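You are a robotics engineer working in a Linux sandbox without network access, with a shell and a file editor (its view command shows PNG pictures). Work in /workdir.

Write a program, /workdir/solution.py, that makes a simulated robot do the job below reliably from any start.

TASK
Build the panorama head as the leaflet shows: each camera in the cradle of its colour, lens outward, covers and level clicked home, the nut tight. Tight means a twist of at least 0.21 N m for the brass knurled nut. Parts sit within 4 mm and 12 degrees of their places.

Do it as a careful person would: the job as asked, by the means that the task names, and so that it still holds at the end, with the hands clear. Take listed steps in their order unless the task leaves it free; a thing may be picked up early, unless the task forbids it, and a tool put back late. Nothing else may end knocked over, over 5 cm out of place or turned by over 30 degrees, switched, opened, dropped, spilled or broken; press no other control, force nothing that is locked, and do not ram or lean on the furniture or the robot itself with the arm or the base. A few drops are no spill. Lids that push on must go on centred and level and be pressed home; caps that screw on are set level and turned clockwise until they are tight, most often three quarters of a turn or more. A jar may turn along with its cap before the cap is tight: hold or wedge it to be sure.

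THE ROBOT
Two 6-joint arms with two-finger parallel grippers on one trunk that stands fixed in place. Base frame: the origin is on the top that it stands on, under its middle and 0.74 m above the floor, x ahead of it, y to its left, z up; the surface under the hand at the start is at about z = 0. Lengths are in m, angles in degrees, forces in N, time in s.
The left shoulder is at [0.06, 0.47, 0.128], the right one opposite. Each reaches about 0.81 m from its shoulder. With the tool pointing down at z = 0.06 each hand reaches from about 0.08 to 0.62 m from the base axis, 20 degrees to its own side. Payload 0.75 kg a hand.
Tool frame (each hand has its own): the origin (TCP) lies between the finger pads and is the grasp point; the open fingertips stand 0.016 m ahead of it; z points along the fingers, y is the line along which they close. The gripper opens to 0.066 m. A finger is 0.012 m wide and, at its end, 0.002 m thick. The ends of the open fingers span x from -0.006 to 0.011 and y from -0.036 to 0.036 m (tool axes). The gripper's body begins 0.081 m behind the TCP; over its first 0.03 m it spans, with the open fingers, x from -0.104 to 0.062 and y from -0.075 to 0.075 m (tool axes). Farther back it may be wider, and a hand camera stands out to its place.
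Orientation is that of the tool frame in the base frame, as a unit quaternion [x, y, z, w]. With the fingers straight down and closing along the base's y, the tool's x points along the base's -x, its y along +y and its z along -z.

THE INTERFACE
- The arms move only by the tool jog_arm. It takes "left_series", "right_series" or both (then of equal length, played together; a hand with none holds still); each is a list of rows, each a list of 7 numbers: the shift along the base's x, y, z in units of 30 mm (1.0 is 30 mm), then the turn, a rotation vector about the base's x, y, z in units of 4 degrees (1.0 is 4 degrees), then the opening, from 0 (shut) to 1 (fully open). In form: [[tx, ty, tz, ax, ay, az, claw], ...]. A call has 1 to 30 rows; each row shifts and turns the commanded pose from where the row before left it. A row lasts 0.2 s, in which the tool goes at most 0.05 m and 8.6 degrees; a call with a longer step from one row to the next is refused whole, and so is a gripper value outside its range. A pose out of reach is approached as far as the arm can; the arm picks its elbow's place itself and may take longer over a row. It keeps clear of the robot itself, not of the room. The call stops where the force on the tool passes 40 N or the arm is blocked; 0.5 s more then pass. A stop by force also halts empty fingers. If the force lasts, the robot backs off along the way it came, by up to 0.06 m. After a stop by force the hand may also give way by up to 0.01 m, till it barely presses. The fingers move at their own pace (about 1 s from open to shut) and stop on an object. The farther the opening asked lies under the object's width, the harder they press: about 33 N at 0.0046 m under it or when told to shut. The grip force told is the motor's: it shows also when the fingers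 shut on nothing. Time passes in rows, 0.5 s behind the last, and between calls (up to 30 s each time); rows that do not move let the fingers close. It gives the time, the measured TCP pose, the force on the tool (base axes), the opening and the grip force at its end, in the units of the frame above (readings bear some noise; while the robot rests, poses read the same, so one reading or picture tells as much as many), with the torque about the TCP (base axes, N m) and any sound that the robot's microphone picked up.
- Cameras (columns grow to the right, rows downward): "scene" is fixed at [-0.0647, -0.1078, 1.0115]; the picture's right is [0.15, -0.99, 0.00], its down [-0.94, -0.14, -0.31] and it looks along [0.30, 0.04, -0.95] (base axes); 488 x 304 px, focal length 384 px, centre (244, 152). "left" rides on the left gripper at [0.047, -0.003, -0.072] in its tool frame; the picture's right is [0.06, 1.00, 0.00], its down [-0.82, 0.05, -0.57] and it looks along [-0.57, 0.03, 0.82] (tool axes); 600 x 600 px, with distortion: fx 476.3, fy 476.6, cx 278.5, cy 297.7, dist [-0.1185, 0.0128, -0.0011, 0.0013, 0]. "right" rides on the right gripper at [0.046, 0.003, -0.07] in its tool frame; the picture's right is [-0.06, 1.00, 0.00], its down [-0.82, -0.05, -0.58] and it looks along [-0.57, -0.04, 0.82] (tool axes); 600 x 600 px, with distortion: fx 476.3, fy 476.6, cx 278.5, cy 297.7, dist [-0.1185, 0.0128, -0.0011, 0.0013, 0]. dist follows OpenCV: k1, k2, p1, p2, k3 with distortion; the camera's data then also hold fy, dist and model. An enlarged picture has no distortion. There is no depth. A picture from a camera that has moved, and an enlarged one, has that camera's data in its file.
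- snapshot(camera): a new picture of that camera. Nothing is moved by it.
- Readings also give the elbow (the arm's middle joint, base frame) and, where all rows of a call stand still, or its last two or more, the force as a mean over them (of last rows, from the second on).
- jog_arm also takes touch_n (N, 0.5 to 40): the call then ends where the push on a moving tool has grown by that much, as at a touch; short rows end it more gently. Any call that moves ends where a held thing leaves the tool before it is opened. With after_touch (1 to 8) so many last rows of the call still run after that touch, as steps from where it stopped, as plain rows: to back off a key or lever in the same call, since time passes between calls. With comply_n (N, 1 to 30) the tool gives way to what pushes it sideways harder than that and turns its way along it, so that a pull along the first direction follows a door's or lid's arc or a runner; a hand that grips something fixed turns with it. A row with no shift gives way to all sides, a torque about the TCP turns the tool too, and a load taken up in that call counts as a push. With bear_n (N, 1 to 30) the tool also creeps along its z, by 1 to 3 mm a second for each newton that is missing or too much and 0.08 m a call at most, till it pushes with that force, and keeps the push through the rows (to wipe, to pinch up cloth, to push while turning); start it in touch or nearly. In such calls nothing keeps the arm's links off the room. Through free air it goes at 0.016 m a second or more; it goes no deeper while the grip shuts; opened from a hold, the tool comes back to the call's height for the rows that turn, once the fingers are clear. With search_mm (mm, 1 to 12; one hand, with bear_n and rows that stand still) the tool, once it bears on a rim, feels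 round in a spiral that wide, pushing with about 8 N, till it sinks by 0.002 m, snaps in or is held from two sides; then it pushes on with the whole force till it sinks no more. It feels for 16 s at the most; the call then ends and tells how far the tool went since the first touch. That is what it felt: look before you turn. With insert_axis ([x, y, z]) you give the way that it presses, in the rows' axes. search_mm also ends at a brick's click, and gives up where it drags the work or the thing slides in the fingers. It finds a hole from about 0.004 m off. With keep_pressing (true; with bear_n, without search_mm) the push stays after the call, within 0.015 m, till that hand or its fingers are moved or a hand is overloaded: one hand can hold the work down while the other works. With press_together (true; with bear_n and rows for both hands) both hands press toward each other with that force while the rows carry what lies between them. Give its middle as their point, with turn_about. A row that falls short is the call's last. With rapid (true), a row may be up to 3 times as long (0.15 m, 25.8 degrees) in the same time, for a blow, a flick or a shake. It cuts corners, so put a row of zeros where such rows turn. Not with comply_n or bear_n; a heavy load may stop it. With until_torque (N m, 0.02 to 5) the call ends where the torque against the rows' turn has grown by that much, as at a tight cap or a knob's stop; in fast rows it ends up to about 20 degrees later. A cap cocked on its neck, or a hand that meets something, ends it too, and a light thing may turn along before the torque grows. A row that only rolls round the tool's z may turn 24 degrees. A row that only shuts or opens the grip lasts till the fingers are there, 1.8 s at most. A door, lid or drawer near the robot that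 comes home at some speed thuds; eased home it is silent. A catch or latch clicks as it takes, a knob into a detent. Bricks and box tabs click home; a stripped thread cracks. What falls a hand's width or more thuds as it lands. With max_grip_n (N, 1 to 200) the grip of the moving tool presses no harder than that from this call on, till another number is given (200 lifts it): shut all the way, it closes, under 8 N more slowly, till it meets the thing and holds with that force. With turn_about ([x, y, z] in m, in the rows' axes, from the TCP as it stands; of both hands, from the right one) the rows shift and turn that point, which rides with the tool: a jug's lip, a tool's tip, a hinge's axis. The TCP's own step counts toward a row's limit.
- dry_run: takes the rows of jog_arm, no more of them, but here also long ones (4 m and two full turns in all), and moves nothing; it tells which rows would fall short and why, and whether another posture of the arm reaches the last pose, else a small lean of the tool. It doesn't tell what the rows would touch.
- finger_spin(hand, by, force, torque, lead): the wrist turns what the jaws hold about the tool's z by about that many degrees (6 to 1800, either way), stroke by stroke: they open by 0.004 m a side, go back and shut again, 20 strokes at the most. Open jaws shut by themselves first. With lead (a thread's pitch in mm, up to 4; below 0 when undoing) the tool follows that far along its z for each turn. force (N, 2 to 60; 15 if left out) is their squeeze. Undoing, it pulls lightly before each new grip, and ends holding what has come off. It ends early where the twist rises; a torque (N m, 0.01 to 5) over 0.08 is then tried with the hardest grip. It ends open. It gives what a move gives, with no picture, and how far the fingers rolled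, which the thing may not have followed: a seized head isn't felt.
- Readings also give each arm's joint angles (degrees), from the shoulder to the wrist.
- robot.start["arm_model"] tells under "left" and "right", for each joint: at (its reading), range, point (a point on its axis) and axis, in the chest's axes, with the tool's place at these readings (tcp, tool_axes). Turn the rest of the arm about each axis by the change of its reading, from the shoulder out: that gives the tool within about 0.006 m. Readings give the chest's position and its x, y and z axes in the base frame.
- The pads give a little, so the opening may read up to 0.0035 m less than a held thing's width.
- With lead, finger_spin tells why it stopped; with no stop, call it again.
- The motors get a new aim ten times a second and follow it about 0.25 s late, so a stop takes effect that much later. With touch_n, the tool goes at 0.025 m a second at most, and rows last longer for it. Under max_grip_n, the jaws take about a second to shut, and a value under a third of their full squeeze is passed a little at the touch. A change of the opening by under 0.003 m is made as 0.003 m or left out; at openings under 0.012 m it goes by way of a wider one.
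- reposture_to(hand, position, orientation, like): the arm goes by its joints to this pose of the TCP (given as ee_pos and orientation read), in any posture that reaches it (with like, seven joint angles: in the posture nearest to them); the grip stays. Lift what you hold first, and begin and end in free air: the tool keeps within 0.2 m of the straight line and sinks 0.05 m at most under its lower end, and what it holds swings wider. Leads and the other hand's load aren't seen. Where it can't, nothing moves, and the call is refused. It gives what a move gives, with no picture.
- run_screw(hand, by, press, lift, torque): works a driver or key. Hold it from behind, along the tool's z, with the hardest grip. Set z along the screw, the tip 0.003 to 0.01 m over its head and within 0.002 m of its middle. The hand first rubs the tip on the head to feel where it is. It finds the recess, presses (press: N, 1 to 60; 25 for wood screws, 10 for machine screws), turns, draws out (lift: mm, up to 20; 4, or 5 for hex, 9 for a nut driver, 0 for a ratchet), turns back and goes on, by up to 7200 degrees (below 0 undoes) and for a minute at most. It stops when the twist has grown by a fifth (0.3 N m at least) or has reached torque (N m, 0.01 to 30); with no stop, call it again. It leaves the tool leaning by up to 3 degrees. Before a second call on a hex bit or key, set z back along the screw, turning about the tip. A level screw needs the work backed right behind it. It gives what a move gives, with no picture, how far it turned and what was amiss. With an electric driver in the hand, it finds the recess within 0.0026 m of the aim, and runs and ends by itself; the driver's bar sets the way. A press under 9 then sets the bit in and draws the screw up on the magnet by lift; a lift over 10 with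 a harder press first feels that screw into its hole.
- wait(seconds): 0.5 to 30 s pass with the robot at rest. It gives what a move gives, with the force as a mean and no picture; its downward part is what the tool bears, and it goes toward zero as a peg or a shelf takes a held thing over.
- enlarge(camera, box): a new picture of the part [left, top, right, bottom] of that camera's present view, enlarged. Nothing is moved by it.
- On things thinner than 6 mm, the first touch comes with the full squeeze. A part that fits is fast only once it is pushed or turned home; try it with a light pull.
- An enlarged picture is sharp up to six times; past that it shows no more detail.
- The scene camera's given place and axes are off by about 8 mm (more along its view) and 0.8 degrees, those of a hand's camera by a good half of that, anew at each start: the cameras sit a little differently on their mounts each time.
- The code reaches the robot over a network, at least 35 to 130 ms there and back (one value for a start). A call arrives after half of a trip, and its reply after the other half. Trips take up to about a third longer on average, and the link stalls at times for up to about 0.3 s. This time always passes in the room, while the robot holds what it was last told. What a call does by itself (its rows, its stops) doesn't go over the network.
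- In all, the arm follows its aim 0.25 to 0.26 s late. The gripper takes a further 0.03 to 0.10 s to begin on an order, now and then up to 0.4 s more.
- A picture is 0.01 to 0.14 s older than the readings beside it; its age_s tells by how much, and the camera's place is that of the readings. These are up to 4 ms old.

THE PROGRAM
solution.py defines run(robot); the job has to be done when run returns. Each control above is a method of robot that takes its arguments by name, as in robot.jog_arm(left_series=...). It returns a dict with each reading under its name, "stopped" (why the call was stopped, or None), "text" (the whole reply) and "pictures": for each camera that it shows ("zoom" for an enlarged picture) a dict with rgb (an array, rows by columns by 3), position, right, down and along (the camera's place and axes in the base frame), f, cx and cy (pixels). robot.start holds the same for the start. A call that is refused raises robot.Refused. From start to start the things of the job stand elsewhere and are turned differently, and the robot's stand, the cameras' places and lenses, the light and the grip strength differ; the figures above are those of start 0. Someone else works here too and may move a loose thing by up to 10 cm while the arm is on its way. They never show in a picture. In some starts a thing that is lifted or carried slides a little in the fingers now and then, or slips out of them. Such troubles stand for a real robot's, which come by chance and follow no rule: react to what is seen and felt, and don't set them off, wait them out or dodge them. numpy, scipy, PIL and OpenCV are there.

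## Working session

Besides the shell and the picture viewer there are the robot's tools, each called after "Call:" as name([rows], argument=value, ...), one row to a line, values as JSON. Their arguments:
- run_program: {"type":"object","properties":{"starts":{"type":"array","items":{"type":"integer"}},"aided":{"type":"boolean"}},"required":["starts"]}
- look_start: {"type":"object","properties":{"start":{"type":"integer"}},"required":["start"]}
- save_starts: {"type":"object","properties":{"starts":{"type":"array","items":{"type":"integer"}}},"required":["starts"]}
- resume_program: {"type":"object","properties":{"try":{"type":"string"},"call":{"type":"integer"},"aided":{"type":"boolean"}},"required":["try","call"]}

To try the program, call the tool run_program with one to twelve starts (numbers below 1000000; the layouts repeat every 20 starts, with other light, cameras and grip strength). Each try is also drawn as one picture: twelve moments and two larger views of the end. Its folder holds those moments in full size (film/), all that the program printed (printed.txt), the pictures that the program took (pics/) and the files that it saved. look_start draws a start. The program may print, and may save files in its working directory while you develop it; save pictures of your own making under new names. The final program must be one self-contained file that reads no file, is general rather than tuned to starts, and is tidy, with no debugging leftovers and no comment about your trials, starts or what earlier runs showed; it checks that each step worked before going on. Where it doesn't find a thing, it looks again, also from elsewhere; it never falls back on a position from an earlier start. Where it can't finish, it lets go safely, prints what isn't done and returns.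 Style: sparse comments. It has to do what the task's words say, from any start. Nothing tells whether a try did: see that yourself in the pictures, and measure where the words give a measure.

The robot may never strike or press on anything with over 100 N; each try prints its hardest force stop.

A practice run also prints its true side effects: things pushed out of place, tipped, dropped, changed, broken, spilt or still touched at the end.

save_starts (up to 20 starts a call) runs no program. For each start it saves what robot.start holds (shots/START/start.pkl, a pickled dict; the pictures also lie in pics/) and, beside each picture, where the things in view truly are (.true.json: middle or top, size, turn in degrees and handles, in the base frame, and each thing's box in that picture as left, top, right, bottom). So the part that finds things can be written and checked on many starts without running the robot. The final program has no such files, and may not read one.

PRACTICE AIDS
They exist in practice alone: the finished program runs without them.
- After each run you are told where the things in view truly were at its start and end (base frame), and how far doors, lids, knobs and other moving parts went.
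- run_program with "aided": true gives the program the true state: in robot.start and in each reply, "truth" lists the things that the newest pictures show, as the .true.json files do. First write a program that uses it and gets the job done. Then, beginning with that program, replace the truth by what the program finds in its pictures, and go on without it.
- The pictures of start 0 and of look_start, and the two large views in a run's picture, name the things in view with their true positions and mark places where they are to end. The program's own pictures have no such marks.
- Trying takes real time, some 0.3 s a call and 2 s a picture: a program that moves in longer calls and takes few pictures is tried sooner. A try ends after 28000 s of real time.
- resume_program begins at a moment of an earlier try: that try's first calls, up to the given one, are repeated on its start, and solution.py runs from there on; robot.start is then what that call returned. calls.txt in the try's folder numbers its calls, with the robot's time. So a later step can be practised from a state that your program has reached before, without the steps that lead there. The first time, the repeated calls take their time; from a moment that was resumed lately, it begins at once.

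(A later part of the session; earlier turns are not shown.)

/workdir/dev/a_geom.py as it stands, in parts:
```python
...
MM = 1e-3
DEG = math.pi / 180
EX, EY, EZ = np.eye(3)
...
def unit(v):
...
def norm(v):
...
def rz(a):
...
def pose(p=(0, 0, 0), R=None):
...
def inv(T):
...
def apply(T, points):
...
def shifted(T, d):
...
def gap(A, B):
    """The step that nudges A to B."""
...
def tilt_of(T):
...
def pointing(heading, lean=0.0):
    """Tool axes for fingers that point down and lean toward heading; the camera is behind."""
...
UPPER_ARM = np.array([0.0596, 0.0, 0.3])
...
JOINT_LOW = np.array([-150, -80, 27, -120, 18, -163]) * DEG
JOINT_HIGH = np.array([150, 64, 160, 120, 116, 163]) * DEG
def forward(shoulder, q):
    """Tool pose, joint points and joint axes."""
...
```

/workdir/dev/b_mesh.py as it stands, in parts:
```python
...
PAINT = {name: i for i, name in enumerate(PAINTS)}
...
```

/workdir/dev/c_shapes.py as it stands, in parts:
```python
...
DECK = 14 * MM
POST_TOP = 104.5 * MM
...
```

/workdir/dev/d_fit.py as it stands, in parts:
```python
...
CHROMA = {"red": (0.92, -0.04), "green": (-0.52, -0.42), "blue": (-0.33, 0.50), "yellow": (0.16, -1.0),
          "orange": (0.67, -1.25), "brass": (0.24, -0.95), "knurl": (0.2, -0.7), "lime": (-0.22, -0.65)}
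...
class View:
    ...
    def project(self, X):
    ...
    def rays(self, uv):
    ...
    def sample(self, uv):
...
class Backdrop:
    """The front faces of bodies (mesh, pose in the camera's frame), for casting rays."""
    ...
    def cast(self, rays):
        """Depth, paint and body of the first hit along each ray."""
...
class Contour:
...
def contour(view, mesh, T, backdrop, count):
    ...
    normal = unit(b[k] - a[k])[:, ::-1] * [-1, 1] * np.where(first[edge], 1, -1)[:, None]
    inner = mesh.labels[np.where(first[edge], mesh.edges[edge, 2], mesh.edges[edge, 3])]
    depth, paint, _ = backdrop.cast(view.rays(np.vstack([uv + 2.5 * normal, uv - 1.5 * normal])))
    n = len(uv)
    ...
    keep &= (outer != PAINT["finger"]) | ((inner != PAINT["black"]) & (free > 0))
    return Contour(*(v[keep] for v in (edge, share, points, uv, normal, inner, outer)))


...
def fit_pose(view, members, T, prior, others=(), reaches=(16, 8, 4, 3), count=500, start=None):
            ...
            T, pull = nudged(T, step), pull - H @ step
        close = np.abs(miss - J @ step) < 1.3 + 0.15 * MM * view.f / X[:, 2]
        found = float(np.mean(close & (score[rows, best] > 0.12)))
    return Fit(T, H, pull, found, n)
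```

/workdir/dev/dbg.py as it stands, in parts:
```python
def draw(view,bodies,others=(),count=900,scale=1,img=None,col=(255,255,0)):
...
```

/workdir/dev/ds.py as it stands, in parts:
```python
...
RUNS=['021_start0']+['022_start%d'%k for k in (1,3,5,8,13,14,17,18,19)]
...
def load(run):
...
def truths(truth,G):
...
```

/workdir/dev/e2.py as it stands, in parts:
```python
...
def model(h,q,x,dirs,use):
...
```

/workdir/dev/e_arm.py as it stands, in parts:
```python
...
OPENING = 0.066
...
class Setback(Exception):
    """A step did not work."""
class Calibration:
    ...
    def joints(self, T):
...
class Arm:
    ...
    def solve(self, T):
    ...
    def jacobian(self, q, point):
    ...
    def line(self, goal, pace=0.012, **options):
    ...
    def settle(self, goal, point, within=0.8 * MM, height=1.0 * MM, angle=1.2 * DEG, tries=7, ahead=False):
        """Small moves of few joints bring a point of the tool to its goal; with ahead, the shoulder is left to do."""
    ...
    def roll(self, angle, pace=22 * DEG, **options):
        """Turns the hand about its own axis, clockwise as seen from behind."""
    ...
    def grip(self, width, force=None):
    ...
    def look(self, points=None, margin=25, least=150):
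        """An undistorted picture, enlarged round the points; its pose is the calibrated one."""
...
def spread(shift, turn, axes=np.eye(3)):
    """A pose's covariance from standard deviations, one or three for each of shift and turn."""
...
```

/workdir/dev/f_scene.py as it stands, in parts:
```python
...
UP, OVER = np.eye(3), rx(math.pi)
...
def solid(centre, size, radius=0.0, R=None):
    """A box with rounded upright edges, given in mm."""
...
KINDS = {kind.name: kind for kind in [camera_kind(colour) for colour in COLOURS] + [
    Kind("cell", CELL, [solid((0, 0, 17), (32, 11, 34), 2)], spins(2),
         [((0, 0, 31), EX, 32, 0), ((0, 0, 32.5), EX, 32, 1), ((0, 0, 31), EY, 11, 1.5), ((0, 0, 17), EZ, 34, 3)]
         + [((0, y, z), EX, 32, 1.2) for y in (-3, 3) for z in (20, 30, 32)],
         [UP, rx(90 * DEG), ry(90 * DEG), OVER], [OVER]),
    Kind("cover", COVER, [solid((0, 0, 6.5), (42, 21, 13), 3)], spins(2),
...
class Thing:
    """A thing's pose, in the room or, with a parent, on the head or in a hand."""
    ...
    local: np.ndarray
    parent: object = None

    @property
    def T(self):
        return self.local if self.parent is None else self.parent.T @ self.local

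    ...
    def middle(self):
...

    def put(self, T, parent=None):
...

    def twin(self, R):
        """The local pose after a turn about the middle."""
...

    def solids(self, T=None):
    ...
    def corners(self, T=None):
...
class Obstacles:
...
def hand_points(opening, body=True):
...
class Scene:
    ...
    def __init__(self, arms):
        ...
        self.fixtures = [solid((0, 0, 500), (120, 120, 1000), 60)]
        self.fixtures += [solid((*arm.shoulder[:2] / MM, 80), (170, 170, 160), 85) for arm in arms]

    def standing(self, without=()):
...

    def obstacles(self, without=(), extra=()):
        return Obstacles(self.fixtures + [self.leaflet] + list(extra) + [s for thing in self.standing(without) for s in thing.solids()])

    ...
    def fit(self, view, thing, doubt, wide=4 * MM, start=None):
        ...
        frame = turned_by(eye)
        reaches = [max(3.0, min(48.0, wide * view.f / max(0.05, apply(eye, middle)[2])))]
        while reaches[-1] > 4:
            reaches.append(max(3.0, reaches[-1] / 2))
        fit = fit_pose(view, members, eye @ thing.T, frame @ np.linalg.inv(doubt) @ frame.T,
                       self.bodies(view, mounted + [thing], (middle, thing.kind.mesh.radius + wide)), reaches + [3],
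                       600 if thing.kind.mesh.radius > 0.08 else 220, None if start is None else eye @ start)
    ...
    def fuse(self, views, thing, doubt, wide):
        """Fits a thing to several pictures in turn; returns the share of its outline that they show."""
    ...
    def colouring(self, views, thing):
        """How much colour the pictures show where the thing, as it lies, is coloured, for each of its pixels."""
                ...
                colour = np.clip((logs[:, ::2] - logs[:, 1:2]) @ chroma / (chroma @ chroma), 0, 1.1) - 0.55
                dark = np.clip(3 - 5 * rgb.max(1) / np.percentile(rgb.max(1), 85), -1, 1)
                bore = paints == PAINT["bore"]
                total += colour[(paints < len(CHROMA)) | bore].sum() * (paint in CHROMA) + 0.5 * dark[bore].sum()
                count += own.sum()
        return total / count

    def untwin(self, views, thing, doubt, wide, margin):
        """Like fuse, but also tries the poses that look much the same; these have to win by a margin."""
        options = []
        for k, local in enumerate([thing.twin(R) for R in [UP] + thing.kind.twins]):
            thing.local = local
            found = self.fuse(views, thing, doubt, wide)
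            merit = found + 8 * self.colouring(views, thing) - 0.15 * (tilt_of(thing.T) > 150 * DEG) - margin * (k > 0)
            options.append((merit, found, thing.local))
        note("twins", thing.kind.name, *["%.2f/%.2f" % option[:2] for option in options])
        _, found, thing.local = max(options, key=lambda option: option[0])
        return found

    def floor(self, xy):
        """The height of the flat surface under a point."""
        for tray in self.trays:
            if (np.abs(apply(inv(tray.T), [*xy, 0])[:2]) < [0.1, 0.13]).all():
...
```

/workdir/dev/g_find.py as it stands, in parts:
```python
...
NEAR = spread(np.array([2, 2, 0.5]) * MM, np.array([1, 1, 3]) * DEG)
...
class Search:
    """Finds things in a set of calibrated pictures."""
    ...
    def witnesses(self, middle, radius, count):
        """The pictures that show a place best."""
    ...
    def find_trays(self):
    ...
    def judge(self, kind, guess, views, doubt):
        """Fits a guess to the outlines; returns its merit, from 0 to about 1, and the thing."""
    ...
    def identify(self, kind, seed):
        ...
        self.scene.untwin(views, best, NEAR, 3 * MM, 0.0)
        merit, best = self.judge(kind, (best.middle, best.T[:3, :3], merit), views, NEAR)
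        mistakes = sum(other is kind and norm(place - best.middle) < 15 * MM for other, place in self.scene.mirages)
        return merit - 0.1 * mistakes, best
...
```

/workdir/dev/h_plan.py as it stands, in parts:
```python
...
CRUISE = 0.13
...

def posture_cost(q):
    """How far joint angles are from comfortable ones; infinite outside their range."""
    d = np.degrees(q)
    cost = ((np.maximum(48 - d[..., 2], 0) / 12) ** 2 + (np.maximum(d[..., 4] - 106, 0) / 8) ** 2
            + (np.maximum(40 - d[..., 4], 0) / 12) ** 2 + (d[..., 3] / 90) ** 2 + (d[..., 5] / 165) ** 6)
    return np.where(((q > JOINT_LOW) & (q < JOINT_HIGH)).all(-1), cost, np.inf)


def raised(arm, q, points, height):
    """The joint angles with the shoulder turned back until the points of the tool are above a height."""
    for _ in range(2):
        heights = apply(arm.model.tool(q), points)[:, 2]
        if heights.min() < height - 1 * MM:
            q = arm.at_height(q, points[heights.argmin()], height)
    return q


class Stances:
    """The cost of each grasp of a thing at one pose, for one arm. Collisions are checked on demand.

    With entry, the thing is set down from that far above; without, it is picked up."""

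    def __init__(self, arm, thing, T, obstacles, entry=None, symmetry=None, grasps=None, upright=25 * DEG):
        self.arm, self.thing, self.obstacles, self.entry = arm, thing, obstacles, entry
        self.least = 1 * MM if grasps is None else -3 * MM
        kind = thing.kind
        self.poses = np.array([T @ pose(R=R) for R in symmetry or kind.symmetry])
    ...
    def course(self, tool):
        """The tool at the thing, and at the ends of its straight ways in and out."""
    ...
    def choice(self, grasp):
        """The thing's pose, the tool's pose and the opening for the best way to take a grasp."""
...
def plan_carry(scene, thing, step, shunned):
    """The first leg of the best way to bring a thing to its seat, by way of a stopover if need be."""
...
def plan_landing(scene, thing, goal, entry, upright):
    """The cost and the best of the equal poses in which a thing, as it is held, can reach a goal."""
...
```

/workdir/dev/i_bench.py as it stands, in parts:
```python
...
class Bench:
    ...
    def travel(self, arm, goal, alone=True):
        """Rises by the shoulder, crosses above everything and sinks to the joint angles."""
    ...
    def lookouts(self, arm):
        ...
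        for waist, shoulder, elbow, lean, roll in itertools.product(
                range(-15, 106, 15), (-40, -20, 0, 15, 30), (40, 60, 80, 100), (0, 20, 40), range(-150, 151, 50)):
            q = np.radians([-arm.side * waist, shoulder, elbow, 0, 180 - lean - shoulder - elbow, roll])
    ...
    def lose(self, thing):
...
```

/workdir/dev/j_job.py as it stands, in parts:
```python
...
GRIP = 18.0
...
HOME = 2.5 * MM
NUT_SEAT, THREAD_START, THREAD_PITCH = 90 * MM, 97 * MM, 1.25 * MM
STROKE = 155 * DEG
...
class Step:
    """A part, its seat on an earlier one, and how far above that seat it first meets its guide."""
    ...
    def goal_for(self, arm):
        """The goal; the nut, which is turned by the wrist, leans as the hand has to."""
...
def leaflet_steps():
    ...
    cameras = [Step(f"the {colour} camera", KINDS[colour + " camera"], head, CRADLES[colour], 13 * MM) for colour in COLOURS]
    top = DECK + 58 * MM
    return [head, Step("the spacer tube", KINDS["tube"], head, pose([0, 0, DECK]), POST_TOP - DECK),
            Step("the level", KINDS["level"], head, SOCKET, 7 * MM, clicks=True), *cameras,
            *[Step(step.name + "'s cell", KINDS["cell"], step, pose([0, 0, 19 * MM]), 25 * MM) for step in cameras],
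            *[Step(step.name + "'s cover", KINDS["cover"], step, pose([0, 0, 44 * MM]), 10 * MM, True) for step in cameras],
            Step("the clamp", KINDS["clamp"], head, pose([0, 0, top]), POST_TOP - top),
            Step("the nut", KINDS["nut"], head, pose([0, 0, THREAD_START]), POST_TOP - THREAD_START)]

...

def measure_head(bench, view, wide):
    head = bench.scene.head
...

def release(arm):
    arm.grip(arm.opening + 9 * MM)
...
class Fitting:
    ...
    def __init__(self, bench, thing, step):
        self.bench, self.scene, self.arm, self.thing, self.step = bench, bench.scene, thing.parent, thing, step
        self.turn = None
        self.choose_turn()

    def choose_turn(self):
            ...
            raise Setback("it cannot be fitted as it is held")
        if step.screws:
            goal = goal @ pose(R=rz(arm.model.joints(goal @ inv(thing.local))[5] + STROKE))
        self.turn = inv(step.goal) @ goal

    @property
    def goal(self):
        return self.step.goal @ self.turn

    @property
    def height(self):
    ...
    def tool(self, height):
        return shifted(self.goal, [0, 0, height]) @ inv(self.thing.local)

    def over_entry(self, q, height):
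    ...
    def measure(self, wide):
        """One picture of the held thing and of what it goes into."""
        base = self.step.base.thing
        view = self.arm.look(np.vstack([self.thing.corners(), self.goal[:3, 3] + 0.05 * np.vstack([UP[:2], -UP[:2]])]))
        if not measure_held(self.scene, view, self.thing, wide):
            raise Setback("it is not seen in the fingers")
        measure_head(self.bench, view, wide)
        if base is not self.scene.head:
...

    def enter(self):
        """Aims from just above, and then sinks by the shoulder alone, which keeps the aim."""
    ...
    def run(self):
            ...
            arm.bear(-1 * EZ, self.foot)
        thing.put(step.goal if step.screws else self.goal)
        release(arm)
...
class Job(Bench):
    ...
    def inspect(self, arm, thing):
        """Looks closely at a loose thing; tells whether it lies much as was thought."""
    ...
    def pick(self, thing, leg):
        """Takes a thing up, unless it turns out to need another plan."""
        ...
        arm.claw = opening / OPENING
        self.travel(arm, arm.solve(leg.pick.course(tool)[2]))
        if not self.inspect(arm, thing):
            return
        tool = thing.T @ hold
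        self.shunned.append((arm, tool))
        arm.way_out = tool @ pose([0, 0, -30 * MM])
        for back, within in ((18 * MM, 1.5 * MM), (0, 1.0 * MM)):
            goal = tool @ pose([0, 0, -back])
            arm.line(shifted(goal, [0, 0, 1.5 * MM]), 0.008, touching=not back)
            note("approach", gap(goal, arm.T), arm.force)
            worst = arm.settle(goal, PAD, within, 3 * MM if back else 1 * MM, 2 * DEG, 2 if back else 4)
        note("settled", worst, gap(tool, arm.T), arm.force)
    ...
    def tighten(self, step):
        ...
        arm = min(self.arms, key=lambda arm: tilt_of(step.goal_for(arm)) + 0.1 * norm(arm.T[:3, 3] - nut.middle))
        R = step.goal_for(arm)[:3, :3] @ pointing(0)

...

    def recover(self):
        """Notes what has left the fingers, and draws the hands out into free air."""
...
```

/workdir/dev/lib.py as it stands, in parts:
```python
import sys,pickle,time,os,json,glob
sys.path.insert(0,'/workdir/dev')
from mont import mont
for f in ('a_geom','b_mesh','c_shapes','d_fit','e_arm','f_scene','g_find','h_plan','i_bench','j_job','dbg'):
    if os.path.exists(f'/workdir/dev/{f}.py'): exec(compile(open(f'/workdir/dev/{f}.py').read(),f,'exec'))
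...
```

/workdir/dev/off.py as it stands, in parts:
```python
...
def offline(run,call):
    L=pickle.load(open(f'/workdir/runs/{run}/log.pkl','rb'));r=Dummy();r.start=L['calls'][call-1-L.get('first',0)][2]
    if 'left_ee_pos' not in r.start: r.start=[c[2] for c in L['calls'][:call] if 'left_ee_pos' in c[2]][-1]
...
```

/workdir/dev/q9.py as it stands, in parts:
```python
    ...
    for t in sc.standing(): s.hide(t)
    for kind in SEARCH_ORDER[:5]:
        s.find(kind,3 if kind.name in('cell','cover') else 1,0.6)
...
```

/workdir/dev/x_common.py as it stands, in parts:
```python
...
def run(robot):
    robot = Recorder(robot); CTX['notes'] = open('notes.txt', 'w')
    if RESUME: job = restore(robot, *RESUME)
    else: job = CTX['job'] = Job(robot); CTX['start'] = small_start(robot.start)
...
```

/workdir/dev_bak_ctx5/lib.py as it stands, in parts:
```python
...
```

View /workdir/pics/b.png

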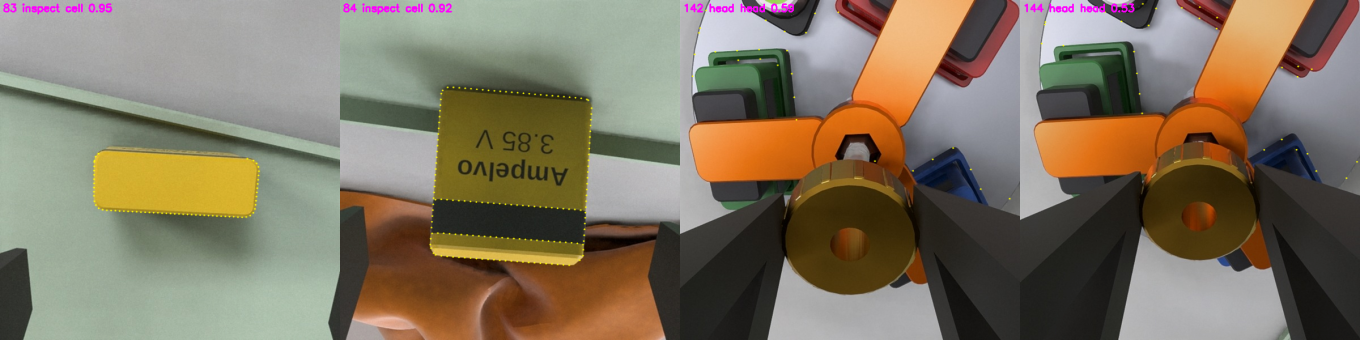

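View /workdir/pics/a.png

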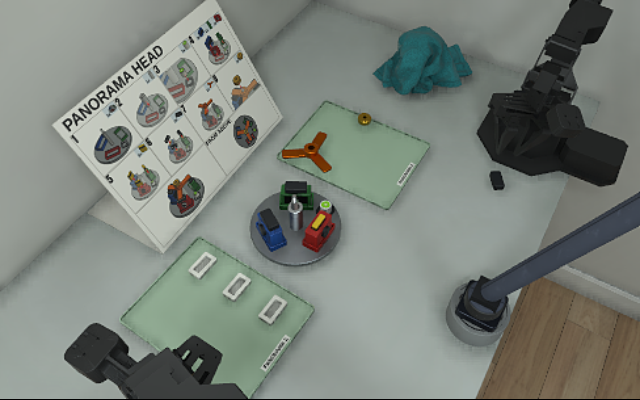

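```bash
cd /workdir/dev && cat > ed.py <<'E'
def sub(f,a,b):
    f='/workdir/dev/'+f;s=open(f).read(); assert s.count(a)==1,(f,s.count(a),a); open(f,'w').write(s.replace(a,b))
def cut(f,a,b,new):
    "replace from the start of a up to the start of b (None: end)"
    f='/workdir/dev/'+f;s=open(f).read(); assert s.count(a)==1,(f,s.count(a),a); i=s.index(a); j=len(s) if b is None else s.index(b,i); open(f,'w').write(s[:i]+new+s[j:])
E
python - <<'E'
from ed import *
sub('d_fit.py','''    inner = mesh.labels[np.where(first[edge], mesh.edges[edge, 2], mesh.edges[edge, 3])]
''','''    face = np.where(first[edge], mesh.edges[edge, 2], mesh.edges[edge, 3])
    inner = mesh.labels[face]
''')
sub('d_fit.py','''    return Contour(*(v[keep]''','''    # Black print on a coloured face turns pale at a grazing angle.
    printed = (np.minimum(inner, outer) < len(CHROMA)) & (np.maximum(inner, outer) == PAINT["black"]) & (free < 1.5 * slack)
    keep &= ~printed | ((mesh.normals[face] @ T[:3, :3].T * unit(X)).sum(1) < -0.35)
    return Contour(*(v[keep]''')
sub('d_fit.py','''        close = np.abs(miss - J @ step) < 1.3 + 0.15 * MM * view.f / X[:, 2]
''','''        play = (0.15 if len(members) == 1 else 0.6) * MM
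        close = np.abs(miss - J @ step) < 1.3 + play * view.f / X[:, 2]
''')
sub('f_scene.py','''        reaches = [max(3.0, min(48.0, wide * view.f / max(0.05, apply(eye, middle)[2])))]
        while reaches[-1] > 4:
            reaches.append(max(3.0, reaches[-1] / 2))
''','''        scale = view.f / max(0.05, apply(eye, middle)[2])
        last = max(3.0, 0.8 * MM * scale * bool(mounted))
        reaches = [max(last, min(48.0, wide * scale))]
        while reaches[-1] > last + 1:
            reaches.append(max(last, reaches[-1] / 2))
''')
sub('f_scene.py','reaches + [3],','reaches + [last],')
sub('f_scene.py','''    parent: object = None

    @property
    def T(self):''','''    parent: object = None
    lead: float = 0.0

    @property
    def T(self):''')
cut('f_scene.py','    def untwin(','    def floor(','''    def untwin(self, views, thing, doubt, wide, margin):
        """Like fuse, but also tries the poses that look much the same. These have to beat the lead won so far."""
        options = []
        for k, local in enumerate([thing.twin(R) for R in [UP] + thing.kind.twins]):
            thing.local = local
            found = self.fuse(views, thing, doubt, wide)
            merit = found + 8 * self.colouring(views, thing) - 0.15 * (tilt_of(thing.T) > 150 * DEG)
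            options.append((merit + (k == 0) * (thing.lead + margin), found, thing.local))
        note("twins", thing.kind.name, "lead %.2f" % (thing.lead + margin), *["%.2f/%.2f" % option[:2] for option in options])
        options.sort(key=lambda option: -option[0])
        merit, found, thing.local = options[0]
        thing.lead = max(0.0, merit - options[min(1, len(options) - 1)][0] - margin)
        return found

''')
sub('f_scene.py','''        self.fixtures += [solid(''','''        self.walls = [solid((0, y, 0), (2000, 200, 2000)) for y in (-740, 740)] + [solid((780, 0, 0), (200, 2000, 2000))]
        self.fixtures += [solid(''')
sub('f_scene.py','''        return Obstacles(self.fixtures + [self.leaflet] + list(extra) + [s for thing in self.standing(without) for s in thing.solids()])''',
'''        things = [part for thing in self.standing(without) for part in thing.solids()]
        return Obstacles(self.fixtures + [self.leaflet] + self.walls + things)''')
sub('f_scene.py','def obstacles(self, without=(), extra=()):','def obstacles(self, without=()):')
sub('g_find.py','''        merit, best = self.judge(kind, (best.middle, best.T[:3, :3], merit), views, NEAR)
''','''        lead = best.lead
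        merit, best = self.judge(kind, (best.middle, best.T[:3, :3], merit), views, NEAR)
        best.lead = lead
''')
cut('h_plan.py','def posture_cost(q):','class Stances:','''def posture_cost(q):
    """How far joint angles are from comfortable ones; infinite outside their range."""
    d = np.degrees(q)
    elbow_out = -norm(UPPER_ARM) * np.sin(q[..., 1] + 11 * DEG) * np.abs(np.sin(q[..., 0]))
    cost = ((np.maximum(48 - d[..., 2], 0) / 12) ** 2 + (np.maximum(d[..., 4] - 106, 0) / 8) ** 2
            + (np.maximum(40 - d[..., 4], 0) / 12) ** 2 + (d[..., 3] / 90) ** 2 + (d[..., 5] / 165) ** 6
            + (np.maximum(elbow_out - 0.06, 0) / 0.025) ** 2)
    return np.where(((q > JOINT_LOW) & (q < JOINT_HIGH)).all(-1), cost, np.inf)


def raised(arm, q, points, height):
    """The joint angles that bring the points of the tool above a height: by the shoulder as far as that
    keeps the elbow clear of a wall behind it, then by the elbow."""
    q, limit = q.copy(), min(q[1], -24 * DEG)
    for _ in range(12):
        heights = apply(arm.model.tool(q), points)[:, 2]
        if heights.min() > height - 1 * MM:
            break
        slopes = arm.jacobian(q, points[heights.argmin()])[2]
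        way = np.eye(6)[1] if q[1] > limit else np.array([0, 0, 1, 0, -math.cos(q[3]) * (q[4] < 100 * DEG), 0])
        q -= way * min((height - heights.min()) / max(-slopes @ way, 0.1), 15 * DEG)
        q[1] = max(q[1], limit)
    return q


''')
sub('i_bench.py','(-40, -20, 0, 15, 30)','(-35, -20, 0, 15, 30)')
# ---- job
sub('j_job.py','''    top = DECK + 58 * MM
''','''    top = DECK + 58 * MM
    clamp = Step("the clamp", KINDS["clamp"], head, pose([0, 0, top]), POST_TOP - top)
''')
sub('j_job.py','''            Step("the clamp", KINDS["clamp"], head, pose([0, 0, top]), POST_TOP - top),
            Step("the nut", KINDS["nut"], head, pose([0, 0, THREAD_START]), POST_TOP - THREAD_START)]''',
'''            clamp, Step("the nut", KINDS["nut"], clamp, pose([0, 0, THREAD_START - top]), POST_TOP - THREAD_START)]''')
sub('j_job.py','NUT_SEAT, THREAD_START, THREAD_PITCH = 90 * MM, 97 * MM, 1.25 * MM','THREAD_START, THREAD_LENGTH, THREAD_PITCH = 97 * MM, 7 * MM, 1.25 * MM')
cut('j_job.py','def measure_head(','def release(','''def measure_seat(bench, view, step, wide):
    """Finds the head anew, and the part on it that the step builds on."""
    scene, head, base = bench.scene, bench.scene.head, step.base.thing
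    T, fit = scene.fit(view, head, spread(np.array([1.5, 1.5, 0.7]) * MM, np.array([0.15, 0.15, 0.6]) * DEG), wide)
    note("head", head, T, fit, view)
    if fit.found < 0.5:
        bench.unsure.append(head.middle)
        raise Setback("the head is not where it was")
    head.put(T)
    if base is not head:
        T, fit = scene.fit(view, base, spread(np.array([0.8, 0.8, 0.2]) * MM, np.array([0.3, 0.3, 1.2]) * DEG), 2.5 * MM)
        note("base", base, T, fit, view)
        if fit.found > 0.5:
            base.put(T, head)


def stroke_start(arm, step):
    """The tool's axes at the start of a stroke on the nut."""
    T = step.goal_for(arm) @ pose([0, 0, 22 * MM], pointing(0))
    return T[:3, :3] @ rz(-STROKE - arm.model.joints(T)[5])


''')
cut('j_job.py','''        self.turn = None
        self.choose_turn()''','''    @property
    def goal(self):
        return self.step.goal @ self.turn''','''        if step.screws:
            goal = step.goal if thing.local[2, 2] < -math.cos(6 * DEG) else None
        else:
            goal = plan_landing(self.scene, thing, step.goal, step.entry, step.upright)[1]
        if goal is None:
            raise Setback("it cannot be fitted as it is held")
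        self.turn = inv(step.goal) @ goal

''')
sub('j_job.py','''        return shifted(self.goal, [0, 0, height]) @ inv(self.thing.local)
''','''        R = stroke_start(self.arm, self.step) if self.step.screws else self.goal[:3, :3] @ self.thing.local[:3, :3].T
        return pose(self.goal[:3, 3] + height * EZ - R @ self.foot, R)
''')
sub('j_job.py','''        base = self.step.base.thing
        view = self.arm.look(''','''        view = self.arm.look(''')
cut('j_job.py','''        measure_head(self.bench, view, wide)''','''    def enter(self):''','''        measure_seat(self.bench, view, self.step, wide)

''')
sub('j_job.py','thing.put(step.goal if step.screws else self.goal)','thing.put(self.goal)')
sub('j_job.py','''        self.travel(arm, arm.solve(leg.pick.course(tool)[2]))
        if not self.inspect(arm, thing):
            return
        tool = thing.T @ hold
        self.shunned.append((arm, tool))
''','''        self.shunned.append((arm, tool))
        self.travel(arm, arm.solve(leg.pick.course(tool)[2]))
        if not self.inspect(arm, thing):
            self.shunned.pop()
            return
        tool = thing.T @ hold
''')
cut('j_job.py','''        R = step.goal_for(arm)[:3, :3] @ pointing(0)''','''    def recover(self):''','''        R, left = stroke_start(arm, step), THREAD_LENGTH + nut.T[2, 3] - step.goal[2, 3]

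        def grasp(above=0.0):
            return pose(step.goal[:3, 3] + (left - THREAD_LENGTH + 11 * MM + above) * EZ - R @ pad, R)

        def measure():
            """How far the nut stands above its seat."""
            view = arm.look(np.vstack([nut.corners(), step.base.thing.corners()]))
            nut.put(shifted(step.goal, (left - THREAD_LENGTH) * EZ), self.scene.head)
            measure_seat(self, view, step, 3 * MM)
            nut.put(shifted(step.goal, (left - THREAD_LENGTH) * EZ), self.scene.head)
            T, fit = self.scene.fit(view, nut, spread(np.array([0.4, 0.4, 1.5]) * MM, 2 * DEG), 3 * MM)
            note("nut", nut, T, fit, view)
            if fit.found < 0.45:
                self.lose(nut)
                step.thing = None
                raise Setback("it is not seen on the thread")
            return float(np.clip(left + T[2, 3] - nut.T[2, 3], 0, THREAD_LENGTH))

        arm.claw = 44 * MM / OPENING
        self.travel(arm, arm.model.joints(grasp(22 * MM)))
        left = measure()
        arm.line(grasp(1.5 * MM), 0.008)
        for _ in range(14):
            worst = arm.settle(grasp(), pad, 1 * MM, 1.2 * MM, 1.5 * DEG, 4)
            arm.grip(0, GRIP)
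            note("regrip", worst, gap(grasp(), arm.T), arm.opening, left)
            if abs(arm.opening - 28.5 * MM) > 3.5 * MM:
                raise Setback("the fingers did not close on it")
            arm.roll(10 * DEG)
            idle = peak = min(arm.twist, 0.1)
            arm.roll(STROKE - arm.q[5], (20 if left > 2 * MM else 10) * DEG, until_torque=0.15)
            note("stroke", arm.q[5] / DEG, idle * 10, arm.twist * 10, arm.force, arm.slack / DEG)
            if arm.stopped or arm.twist > idle + 0.1:
                arm.grip(0, 200)
                for _ in range(12):
                    peak = max(peak, arm.twist)
                    if peak > idle + 0.33 or arm.q[5] > STROKE + 5 * DEG:
                        break
                    arm.roll(4 * DEG)
                    note("firm", arm.q[5] / DEG, arm.twist * 10)
            left = max(0.0, left - THREAD_PITCH * (arm.q[5] + STROKE) / (2 * math.pi))
            arm.grip(44 * MM)
            if peak > idle + 0.26:
                break
            arm.roll(-STROKE - arm.q[5])
            left = (left + measure()) / 2
        release(arm)
        if measure() > 1.5 * MM or peak <= idle + 0.26:
            raise Setback("it is not tight")
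        self.tight = True

''')
E
sh build.sh x_common.py; cat > r1.py <<'E'
from off import *
P=pickle.load(open('/workdir/runs/023_start2/points.pkl','rb'));print([k for k in P])
job,L=offline('023_start2',321);arm=job.arms[1];st=job.steps[11];th=[t for t in job.scene.things if t.kind is st.kind and t.parent is None][0]
leg=plan_carry(job.scene,th,st,[]);_,tool,_=leg.pick.choice(leg.grasp);print(leg.cost,tool[:3,2])
for T in leg.pick.course(tool):
    q=arm.solve(T);r=raised(arm,q,hand_points(.04)[0][::5],CRUISE);print(q/DEG,r/DEG,arm.model.tool(r)[:3,3]/MM,forward(arm.shoulder,q)[1][2]/MM)
for run,ids in (('023_start8',(135,137,142,144)),('023_start2',(37,))):
  L=pickle.load(open(f'/workdir/runs/{run}/log.pkl','rb'))['log']
  for i in ids:
    sc,v,th=scene_of(L[i])
    for t in sc.things:
        if norm((t.middle-sc.head.middle)[:2])<.08 and t.middle[2]<.09: t.put(t.T,sc.head)
    T,f=sc.fit(v,sc.head,spread(np.array([1.5, 1.5, 0.7]) * MM, np.array([0.15, 0.15, 0.6]) * DEG),5*MM);o='%.2f %s'%(f.found,fmt(gap(sc.head.T,T)))
    h=sc.head.local
    for d in ((.02,0,0),(0,.03,0),(-.008,.008,0)):
        sc.head.local=shifted(h,d);o+=' | %.2f'%sc.fit(v,sc.head,spread(np.array([1.5, 1.5, 0.7]) * MM, np.array([0.15, 0.15, 0.6]) * DEG),5*MM)[1].found
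    print(i,o)
L=pickle.load(open(f'/workdir/runs/023_start14/log.pkl','rb'))['log'];lib.note=lambda *a:print(*a)
for i in (83,84):
    sc,v,th=scene_of(L[i]);sc.untwin([v],th,spread(np.array([5, 5, 1.5]) * MM, np.array([3, 3, 8]) * DEG), 5 * MM, 0)
E
python r1.py
```

```text
2419 ../solution.py
[60, 88, 111, 133, 154, 174, 202, 238, 264, 296, 321, 'start']
1.67879338065103 [-0.2 -0.1 -1. ]
[ 72.7 -15.1 151.6  12.2  52.2  32.9] [ 72.7 -24.  129.6  12.2  73.7  32.9] [  88.3 -249.   149.3] [  53.9 -489.4  433.1]
[ 72.7 -19.1 149.7  11.5  57.9  34.2] [ 72.7 -24.  129.9  11.5  77.3  34.2] [  85.8 -263.1  147.8] [  47.6 -509.5  430.9]
[ 70.7 -20.8 146.6  10.6  63.1  33.6] [ 70.7 -24.  130.1  10.6  79.2  33.6] [  92.9 -272.3  146.9] [  43.2 -518.   429.5]
135 0.81 [ 0.1 -0.3  0.4  0.  -0.   0.2] | 0.18 | 0.14 | 0.02
137 0.68 [-0.3 -0.3  0.1  0.  -0.   0.2] | 0.22 | 0.15 | 0.06
142 0.73 [ 2.1  0.7  0.4  0.   0.  -0.5] | 0.08 | 0.03 | 0.02
144 0.75 [ 0.4  0.1 -0.1  0.   0.   0.1] | 0.09 | 0.06 | 0.04
37 0.80 [-0.3  0.3 -0.3  0.   0.1  0. ] | 0.10 | 0.21 | 0.15
twins cell lead 0.00 4.37/0.49 4.81/0.95
twins cell lead 0.00 1.21/0.34 3.33/0.88
```

```bash
cd /workdir/dev && cat > r1.py <<'E'
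from off import *
L=pickle.load(open(f'/workdir/runs/023_start14/log.pkl','rb'))['log']
sc,v,th=scene_of(L[83]);ims=[]
for loc in (th.local,th.twin(OVER)):
    th.local=loc;T,f=sc.fit(v,th,spread(np.array([5, 5, 1.5]) * MM, np.array([3, 3, 8]) * DEG), 5 * MM);print(f.found,f.points,fmt(gap(loc,T)));th.put(T)
    print(sc.fit(v,th,spread(0.4*MM,0.3*DEG),0)[1].found,sc.colouring([v],th))
    ims.append(draw(v,[(th.kind.mesh,inv(v.at)@T)],[],count=120,scale=2,col=(255,0,0))[460:820,280:960])
show(ims,2)
E
python r1.py
```

```text
0.5088757396449705 169 [ 1.7 -0.9  0.6  0.7  0.1 -0.4]
0.5088757396449705 0.4842268268633104
1.0 91 [ 1.7 -1.4  0.8  0.2 -0.5 -0.3]
1.0 0.5011307769645412
```

View /workdir/pics/a.png

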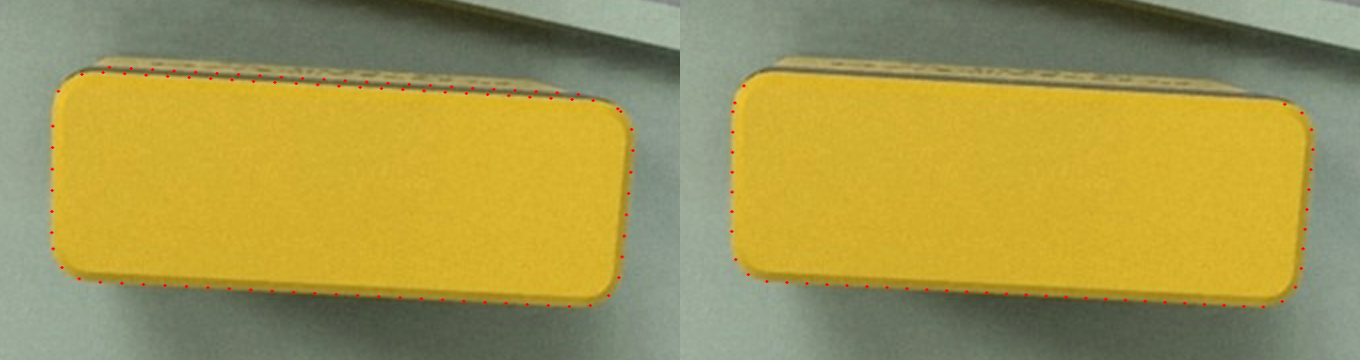

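```bash
cd /workdir/dev && python - <<'E'
from ed import *
sub('d_fit.py','''(np.maximum(inner, outer) == PAINT["black"]) & (free < 1.5 * slack)
''','''(np.maximum(inner, outer) == PAINT["black"])
    printed &= (first & second)[edge] | (free < 2 * slack)
''')
sub('x_common.py','''    if RESUME: job = restore(robot, *RESUME)''','''    global print
    import builtins; print = lambda *a, **k: builtins.print(*a, **k) if 'file' in k or not str(a[0]).startswith('Setback') else None
    if RESUME: job = restore(robot, *RESUME)''')
E
python r1.py | head -2; (python q5.py 0,1,2,3,4 > /tmp/a.txt 2>&1 &  python q5.py 5,6,7,8,9 > /tmp/b.txt 2>&1; wait; cat /tmp/a.txt /tmp/b.txt | sed 's/ [a-z]*-*0\.[0-2][0-9]//g'); python - <<'E'
import pickle
print([k for k in pickle.load(open('/workdir/runs/023_start8/points.pkl','rb'))])
E
```

```text
0.9885057471264368 87 [ 1.7 -0.9  0.6  0.9 -0.  -0.4]
0.9885057471264368 0.48184967504877707
021_start0 4 63 blu0.79 red0.75 cel0.78 cel0.71 lev0.76 tub0.33 tub0.65 tub0.39 tub0.32 tub0.36 tub0.40 tub0.43
     []
022_start1 5 30 gre0.79 red0.76 cel0.66 cel0.69 nut0.78 tub0.67
     ['cover = d2 tilt 4/0 yaw 70/71']
022_start3 4 31 blu0.77 gre0.79 red0.76 cel0.78 cel0.74 cel0.74 lev0.75 tub0.76
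     ['cover = d3 tilt 2/0 yaw -46/134']
022_start5 4 31 blu0.77 gre0.75 cel0.72 cel0.67 lev0.74 tub0.74
     ['green camera = d5 tilt 0/0 yaw -70/110']
022_start8 4 34 blu0.77 gre0.73 cla0.80 cel0.72 cel0.79 cel0.77 nut0.73 tub0.68
     ['green camera = d4 tilt 0/0 yaw -88/92', 'cover = d3 tilt 1/0 yaw -43/137']
022_start13 4 51 blu0.77 cel0.72 cel0.70 cel0.77 tub0.72
     []
022_start14 4 34 blu0.80 gre0.78 red0.77 cel0.73 cel0.71 cel0.75 lev0.49 lev0.49 lev0.48 tub0.75
     []
022_start17 4 37 blu0.77 red0.77 cel0.58 cel0.67 cel0.69 cel0.65 cel0.65 cel0.46 lev0.69
     ['cover = d3 tilt 1/0 yaw -116/64', 'cover = d3 tilt 1/0 yaw -123/57']
022_start18 4 37 red0.75 cel0.68 cel0.73 cel0.70 lev0.63 lev0.64 lev0.59 lev0.57 tub0.74
     ['level blue camera d57 tilt 107/43 yaw 26/88']
022_start19 4 38 red0.69 cel0.75 cel0.58 cel0.64 cel0.64 cel0.57 nut0.79 cov0.78 lev0.73 tub0.78
     ['MISSING cell']
[69, 100, 116, 151, 174, 197, 231, 251, 276, 299, 325, 359, 390, 421, 480, 543, 580, 'start']
```

```bash
cd /workdir/dev && sed -i 's/SEARCH_ORDER\[:5\]/SEARCH_ORDER/' q9.py && (python q10.py | grep "'" > /tmp/a.txt & python q9.py 8 level > /tmp/b.txt; wait; cat /tmp/a.txt /tmp/b.txt)
```

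```text
0.79 [388.3 239.8  26.8] ['0.66/0.36', '0.83/0.36', '0.85/0.34', '0.83/0.33', '0.81/0.29', '0.87/0.31']
0.80 [388.4 239.9  26.8] ['0.75/0.35', '0.91/0.36', '0.83/0.34', '0.85/0.33', '0.72/0.28', '0.74/0.32']
0.80 [385.7 293.3  26.6] ['0.77/0.33', '0.80/0.37', '0.92/0.41', '0.86/0.38', '0.66/0.33', '0.80/0.34']
0.80 [385.7 293.4  26.6] ['0.70/0.33', '0.83/0.37', '0.90/0.41', '0.67/0.38', '0.72/0.32', '0.92/0.34']
twins level lead 0.00 0.94/0.69 0.45/0.60
candidate level 0.63 [ 406.6 -321.4   15.1] 1.05
twins level lead 0.00 0.52/0.52 -0.71/0.35
candidate level 0.64 [555.   78.7  13.8] 106.85
twins level lead 0.00 0.50/0.50 -0.59/0.31
candidate level 0.59 [556.6  85.8  12.2] 93.64
twins level lead 0.00 0.46/0.47 -0.34/0.38
candidate level 0.57 [555.2  69.   16.6] 89.61
candidate level 0.20 [-31.5 -88.3  11.1] 89.98
candidate level 0.25 [ 553.6 -181.7   20.6] 147.84
candidate level -9.2mm [-40.1  65.8  11. ] 90.00
[(array([ 407.4, -321. ,   15. ]), (147.0, 0))]
```

```bash
cd /workdir/dev && cat > q10.py <<'E'
from ds import *
ims=[]
for k,name,j in ((3,'green camera',0),):
    sc,views,G,truth=load(RUNS[k]);tr=truths(truth,G)
    s=Search(sc,views);s.find_trays()
    n,c,yaw,_=[t for t in tr if t[0]==name][j];kind=KINDS[n];R=G[:3,:3]@rz(yaw*DEG);c=c+R@[0,0.003*('camera' in n),0]
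    th=Thing(kind,pose(c-R@kind.mesh.centre,R));w=s.witnesses(c,kind.mesh.radius,6)
    for loc in (th.local,th.twin(rz(math.pi))):
        th.local=loc;f=sc.fuse(w,th,NEAR,3*MM)
        for v in (w[1],w[3]):
            T=inv(v.at)@th.T;corners=v.project(apply(T,kind.mesh.verts));uv=np.dstack(np.meshgrid(*np.linspace(corners.min(0),corners.max(0),200).T))
            _,p,b=Backdrop([(kind.mesh,T)]).cast(v.rays(uv.reshape(-1,2)));p=p.reshape(200,200);rgb=v.sample(uv)
            logs,ch=np.log(rgb+10),np.array(CHROMA['green']);col=np.clip((logs[...,::2]-logs[...,1:2])@ch/(ch@ch),0,1.1)-0.55
            ims+=[np.clip(rgb*200/v.light,0,255).astype(np.uint8),np.dstack([(p==PAINT['green'])*255,(p==PAINT['black'])*255,(p==PAINT['bore'])*255]).astype(np.uint8),np.dstack([(col+.55)*230]*3).astype(np.uint8)]
show(ims,6)
E
python q10.py
```

```text
(no output)
```

View /workdir/pics/a.png

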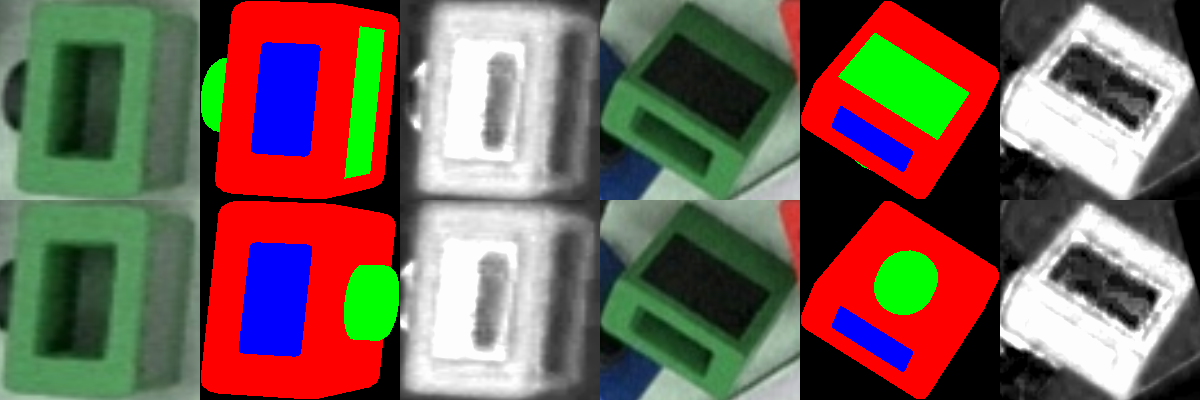

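```bash
cd /workdir/dev && python - <<'E'
from ed import *
cut('f_scene.py','''                dark = np.clip(3 - 5''','''                count += own.sum()''','''                shade = rgb.max(1) / np.percentile(rgb.max(1), 85)
                bore, black = paints == PAINT["bore"], paints == PAINT["black"]
                total += 0.5 * np.clip(3 - 5 * shade[bore], -1, 1).sum()
                if paint in CHROMA:
                    total += colour[(paints < len(CHROMA)) | bore].sum() + WB * np.clip(2 - 5 * shade[black], -1, 1).sum()
''')
E
cat > q7.py <<'E'
from ds import *
import lib
def margins(sc,w,th,doubt,wide):
    r=[]
    for loc in [th.twin(R) for R in [UP]+th.kind.twins]:
        th.local=loc;f=sc.fuse(w,th,doubt,wide);o=[]
        for lib.WB in (0,.5,1): o.append(f+8*sc.colouring(w,th)-.15*(tilt_of(th.T)>2.6))
        r.append(o)
    r=np.array(r);return r[0]-r[1:].max(0)
R_={}
if sys.argv[1]=='far':
  for run in RUNS:
    sc,views,G,truth=load(run);tr=truths(truth,G)
    s=Search(sc,views);done=[]
    for n,c,yaw,tilt in tr:
        if ('camera' in n or n=='cell') and not tilt and not any(norm(c-d)<0.02 for d in done):
            done.append(c);kind=KINDS[n];R=G[:3,:3]@rz(yaw*DEG);c=c+R@[0,0.003*('camera' in n),0];w=s.witnesses(c,kind.mesh.radius,6)
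            R_.setdefault(n,[]).append(margins(sc,w,Thing(kind,pose(c-R@kind.mesh.centre,R)),NEAR,3*MM))
else:
  for run in glob.glob('/workdir/runs/'+sys.argv[1]+'*'):
    for l in pickle.load(open(run+'/log.pkl','rb'))['log']:
        if l.get('what') in('inspect','after') and l['found']>.55 and ALL[l['kind']].twins:
            sc,v,th=scene_of(l);th.local=l['T']
            if tilt_of(th.T)>2.6: th.local=th.twin(OVER)
            R_.setdefault(l['what'][:3]+' '+l['kind'].split()[-1],[]).append(margins(sc,[v],th,spread(2*MM,3*DEG),4*MM))
np.set_printoptions(precision=2)
for n,r in R_.items(): r=np.sort(r,0);print(n,len(r),'min',r[0],'2nd',r[min(1,len(r)-1)],'med',r[len(r)//2])
E
(python q7.py far > /tmp/a.txt 2>&1 & python q7.py 023 > /tmp/b.txt 2>&1; wait; cat /tmp/a.txt /tmp/b.txt)
```

```text
cell 28 min [0.08 0.23 0.39] 2nd [0.1  0.33 0.49] med [0.36 0.68 1.02]
blue camera 9 min [0.21 0.4  0.57] 2nd [0.23 0.44 0.6 ] med [0.25 0.51 0.78]
green camera 10 min [-0.01  0.08  0.17] 2nd [-0.    0.11  0.22] med [0.25 0.47 0.67]
red camera 10 min [0.05 0.13 0.19] 2nd [0.07 0.2  0.36] med [0.22 0.43 0.64]
ins tube 3 min [0.12 0.12 0.12] 2nd [0.14 0.14 0.14] med [0.14 0.14 0.14]
aft tube 3 min [0.15 0.15 0.15] 2nd [0.16 0.16 0.16] med [0.16 0.16 0.16]
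ins level 4 min [1.63 1.63 1.63] 2nd [1.85 1.85 1.85] med [1.96 1.96 1.96]
aft level 3 min [1.84 1.84 1.84] 2nd [1.98 1.98 1.98] med [1.98 1.98 1.98]
ins camera 10 min [0.09 0.27 0.18] 2nd [0.14 0.36 0.55] med [0.34 0.49 0.79]
aft camera 9 min [0.09 0.28 0.34] 2nd [0.11 0.43 0.75] med [0.42 0.72 0.94]
ins cell 22 min [-0.22 -0.25 -0.27] 2nd [-0.18 -0.22 -0.27] med [0.61 1.03 1.42]
aft cell 8 min [0.03 0.04 0.04] 2nd [0.42 0.56 0.71] med [0.66 1.15 1.74]
ins cover 5 min [0.14 0.14 0.14] 2nd [0.15 0.15 0.15] med [0.15 0.15 0.15]
aft cover 5 min [0.13 0.13 0.13] 2nd [0.15 0.15 0.15] med [0.15 0.15 0.15]
ins nut 3 min [0.51 0.51 0.51] 2nd [0.55 0.55 0.55] med [0.55 0.55 0.55]
```

```bash
cd /workdir/dev && sed -i 's/ + WB \* np.clip/ + 0.8 * np.clip/' f_scene.py && cat > r1.py <<'E'
from off import *
ims=[]
for run in glob.glob('/workdir/runs/023*'):
    for i,l in enumerate(pickle.load(open(run+'/log.pkl','rb'))['log']):
        if l.get('what') in('inspect','after') and l['kind']=='cell':
            sc,v,th=scene_of(l);th.local=l['T'];o=[]
            if tilt_of(th.T)>2.6: th.local=th.twin(OVER)
            for loc in (th.local,th.twin(OVER)):
                th.local=loc;f=sc.fuse([v],th,spread(2*MM,3*DEG),4*MM);o+=[f,8*sc.colouring([v],th),tilt_of(th.T)/DEG]
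                if len(o)==3: im=draw(v,[(th.kind.mesh,inv(v.at)@th.T)],[],count=100,col=(255,0,0))
            if o[0]+o[1]<o[3]+o[4]+.1: print(run[-10:],i,np.round(o,2).tolist());ims.append(im)
show(ims[:1]+ims[-2:],3,330)
E
python r1.py
```

```text
23_start14 63 [0.94, 3.49, 0.3, 0.94, 3.41, 179.66]
23_start14 83 [0.94, 3.78, 1.09, 0.95, 3.91, 178.81]
23_start14 85 [0.68, 3.6, 1.03, 0.95, 3.74, 179.01]
23_start14 87 [0.68, 3.62, 1.01, 0.95, 3.69, 179.09]
23_start14 89 [0.68, 3.59, 1.17, 0.95, 3.72, 178.96]
23_start14 93 [0.94, 3.79, 0.46, 0.95, 3.69, 178.9]
023_start8 85 [0.96, 2.75, 0.74, 0.95, 2.74, 179.38]
023_start8 93 [0.91, 2.17, 1.55, 0.89, 2.3, 179.69]
```

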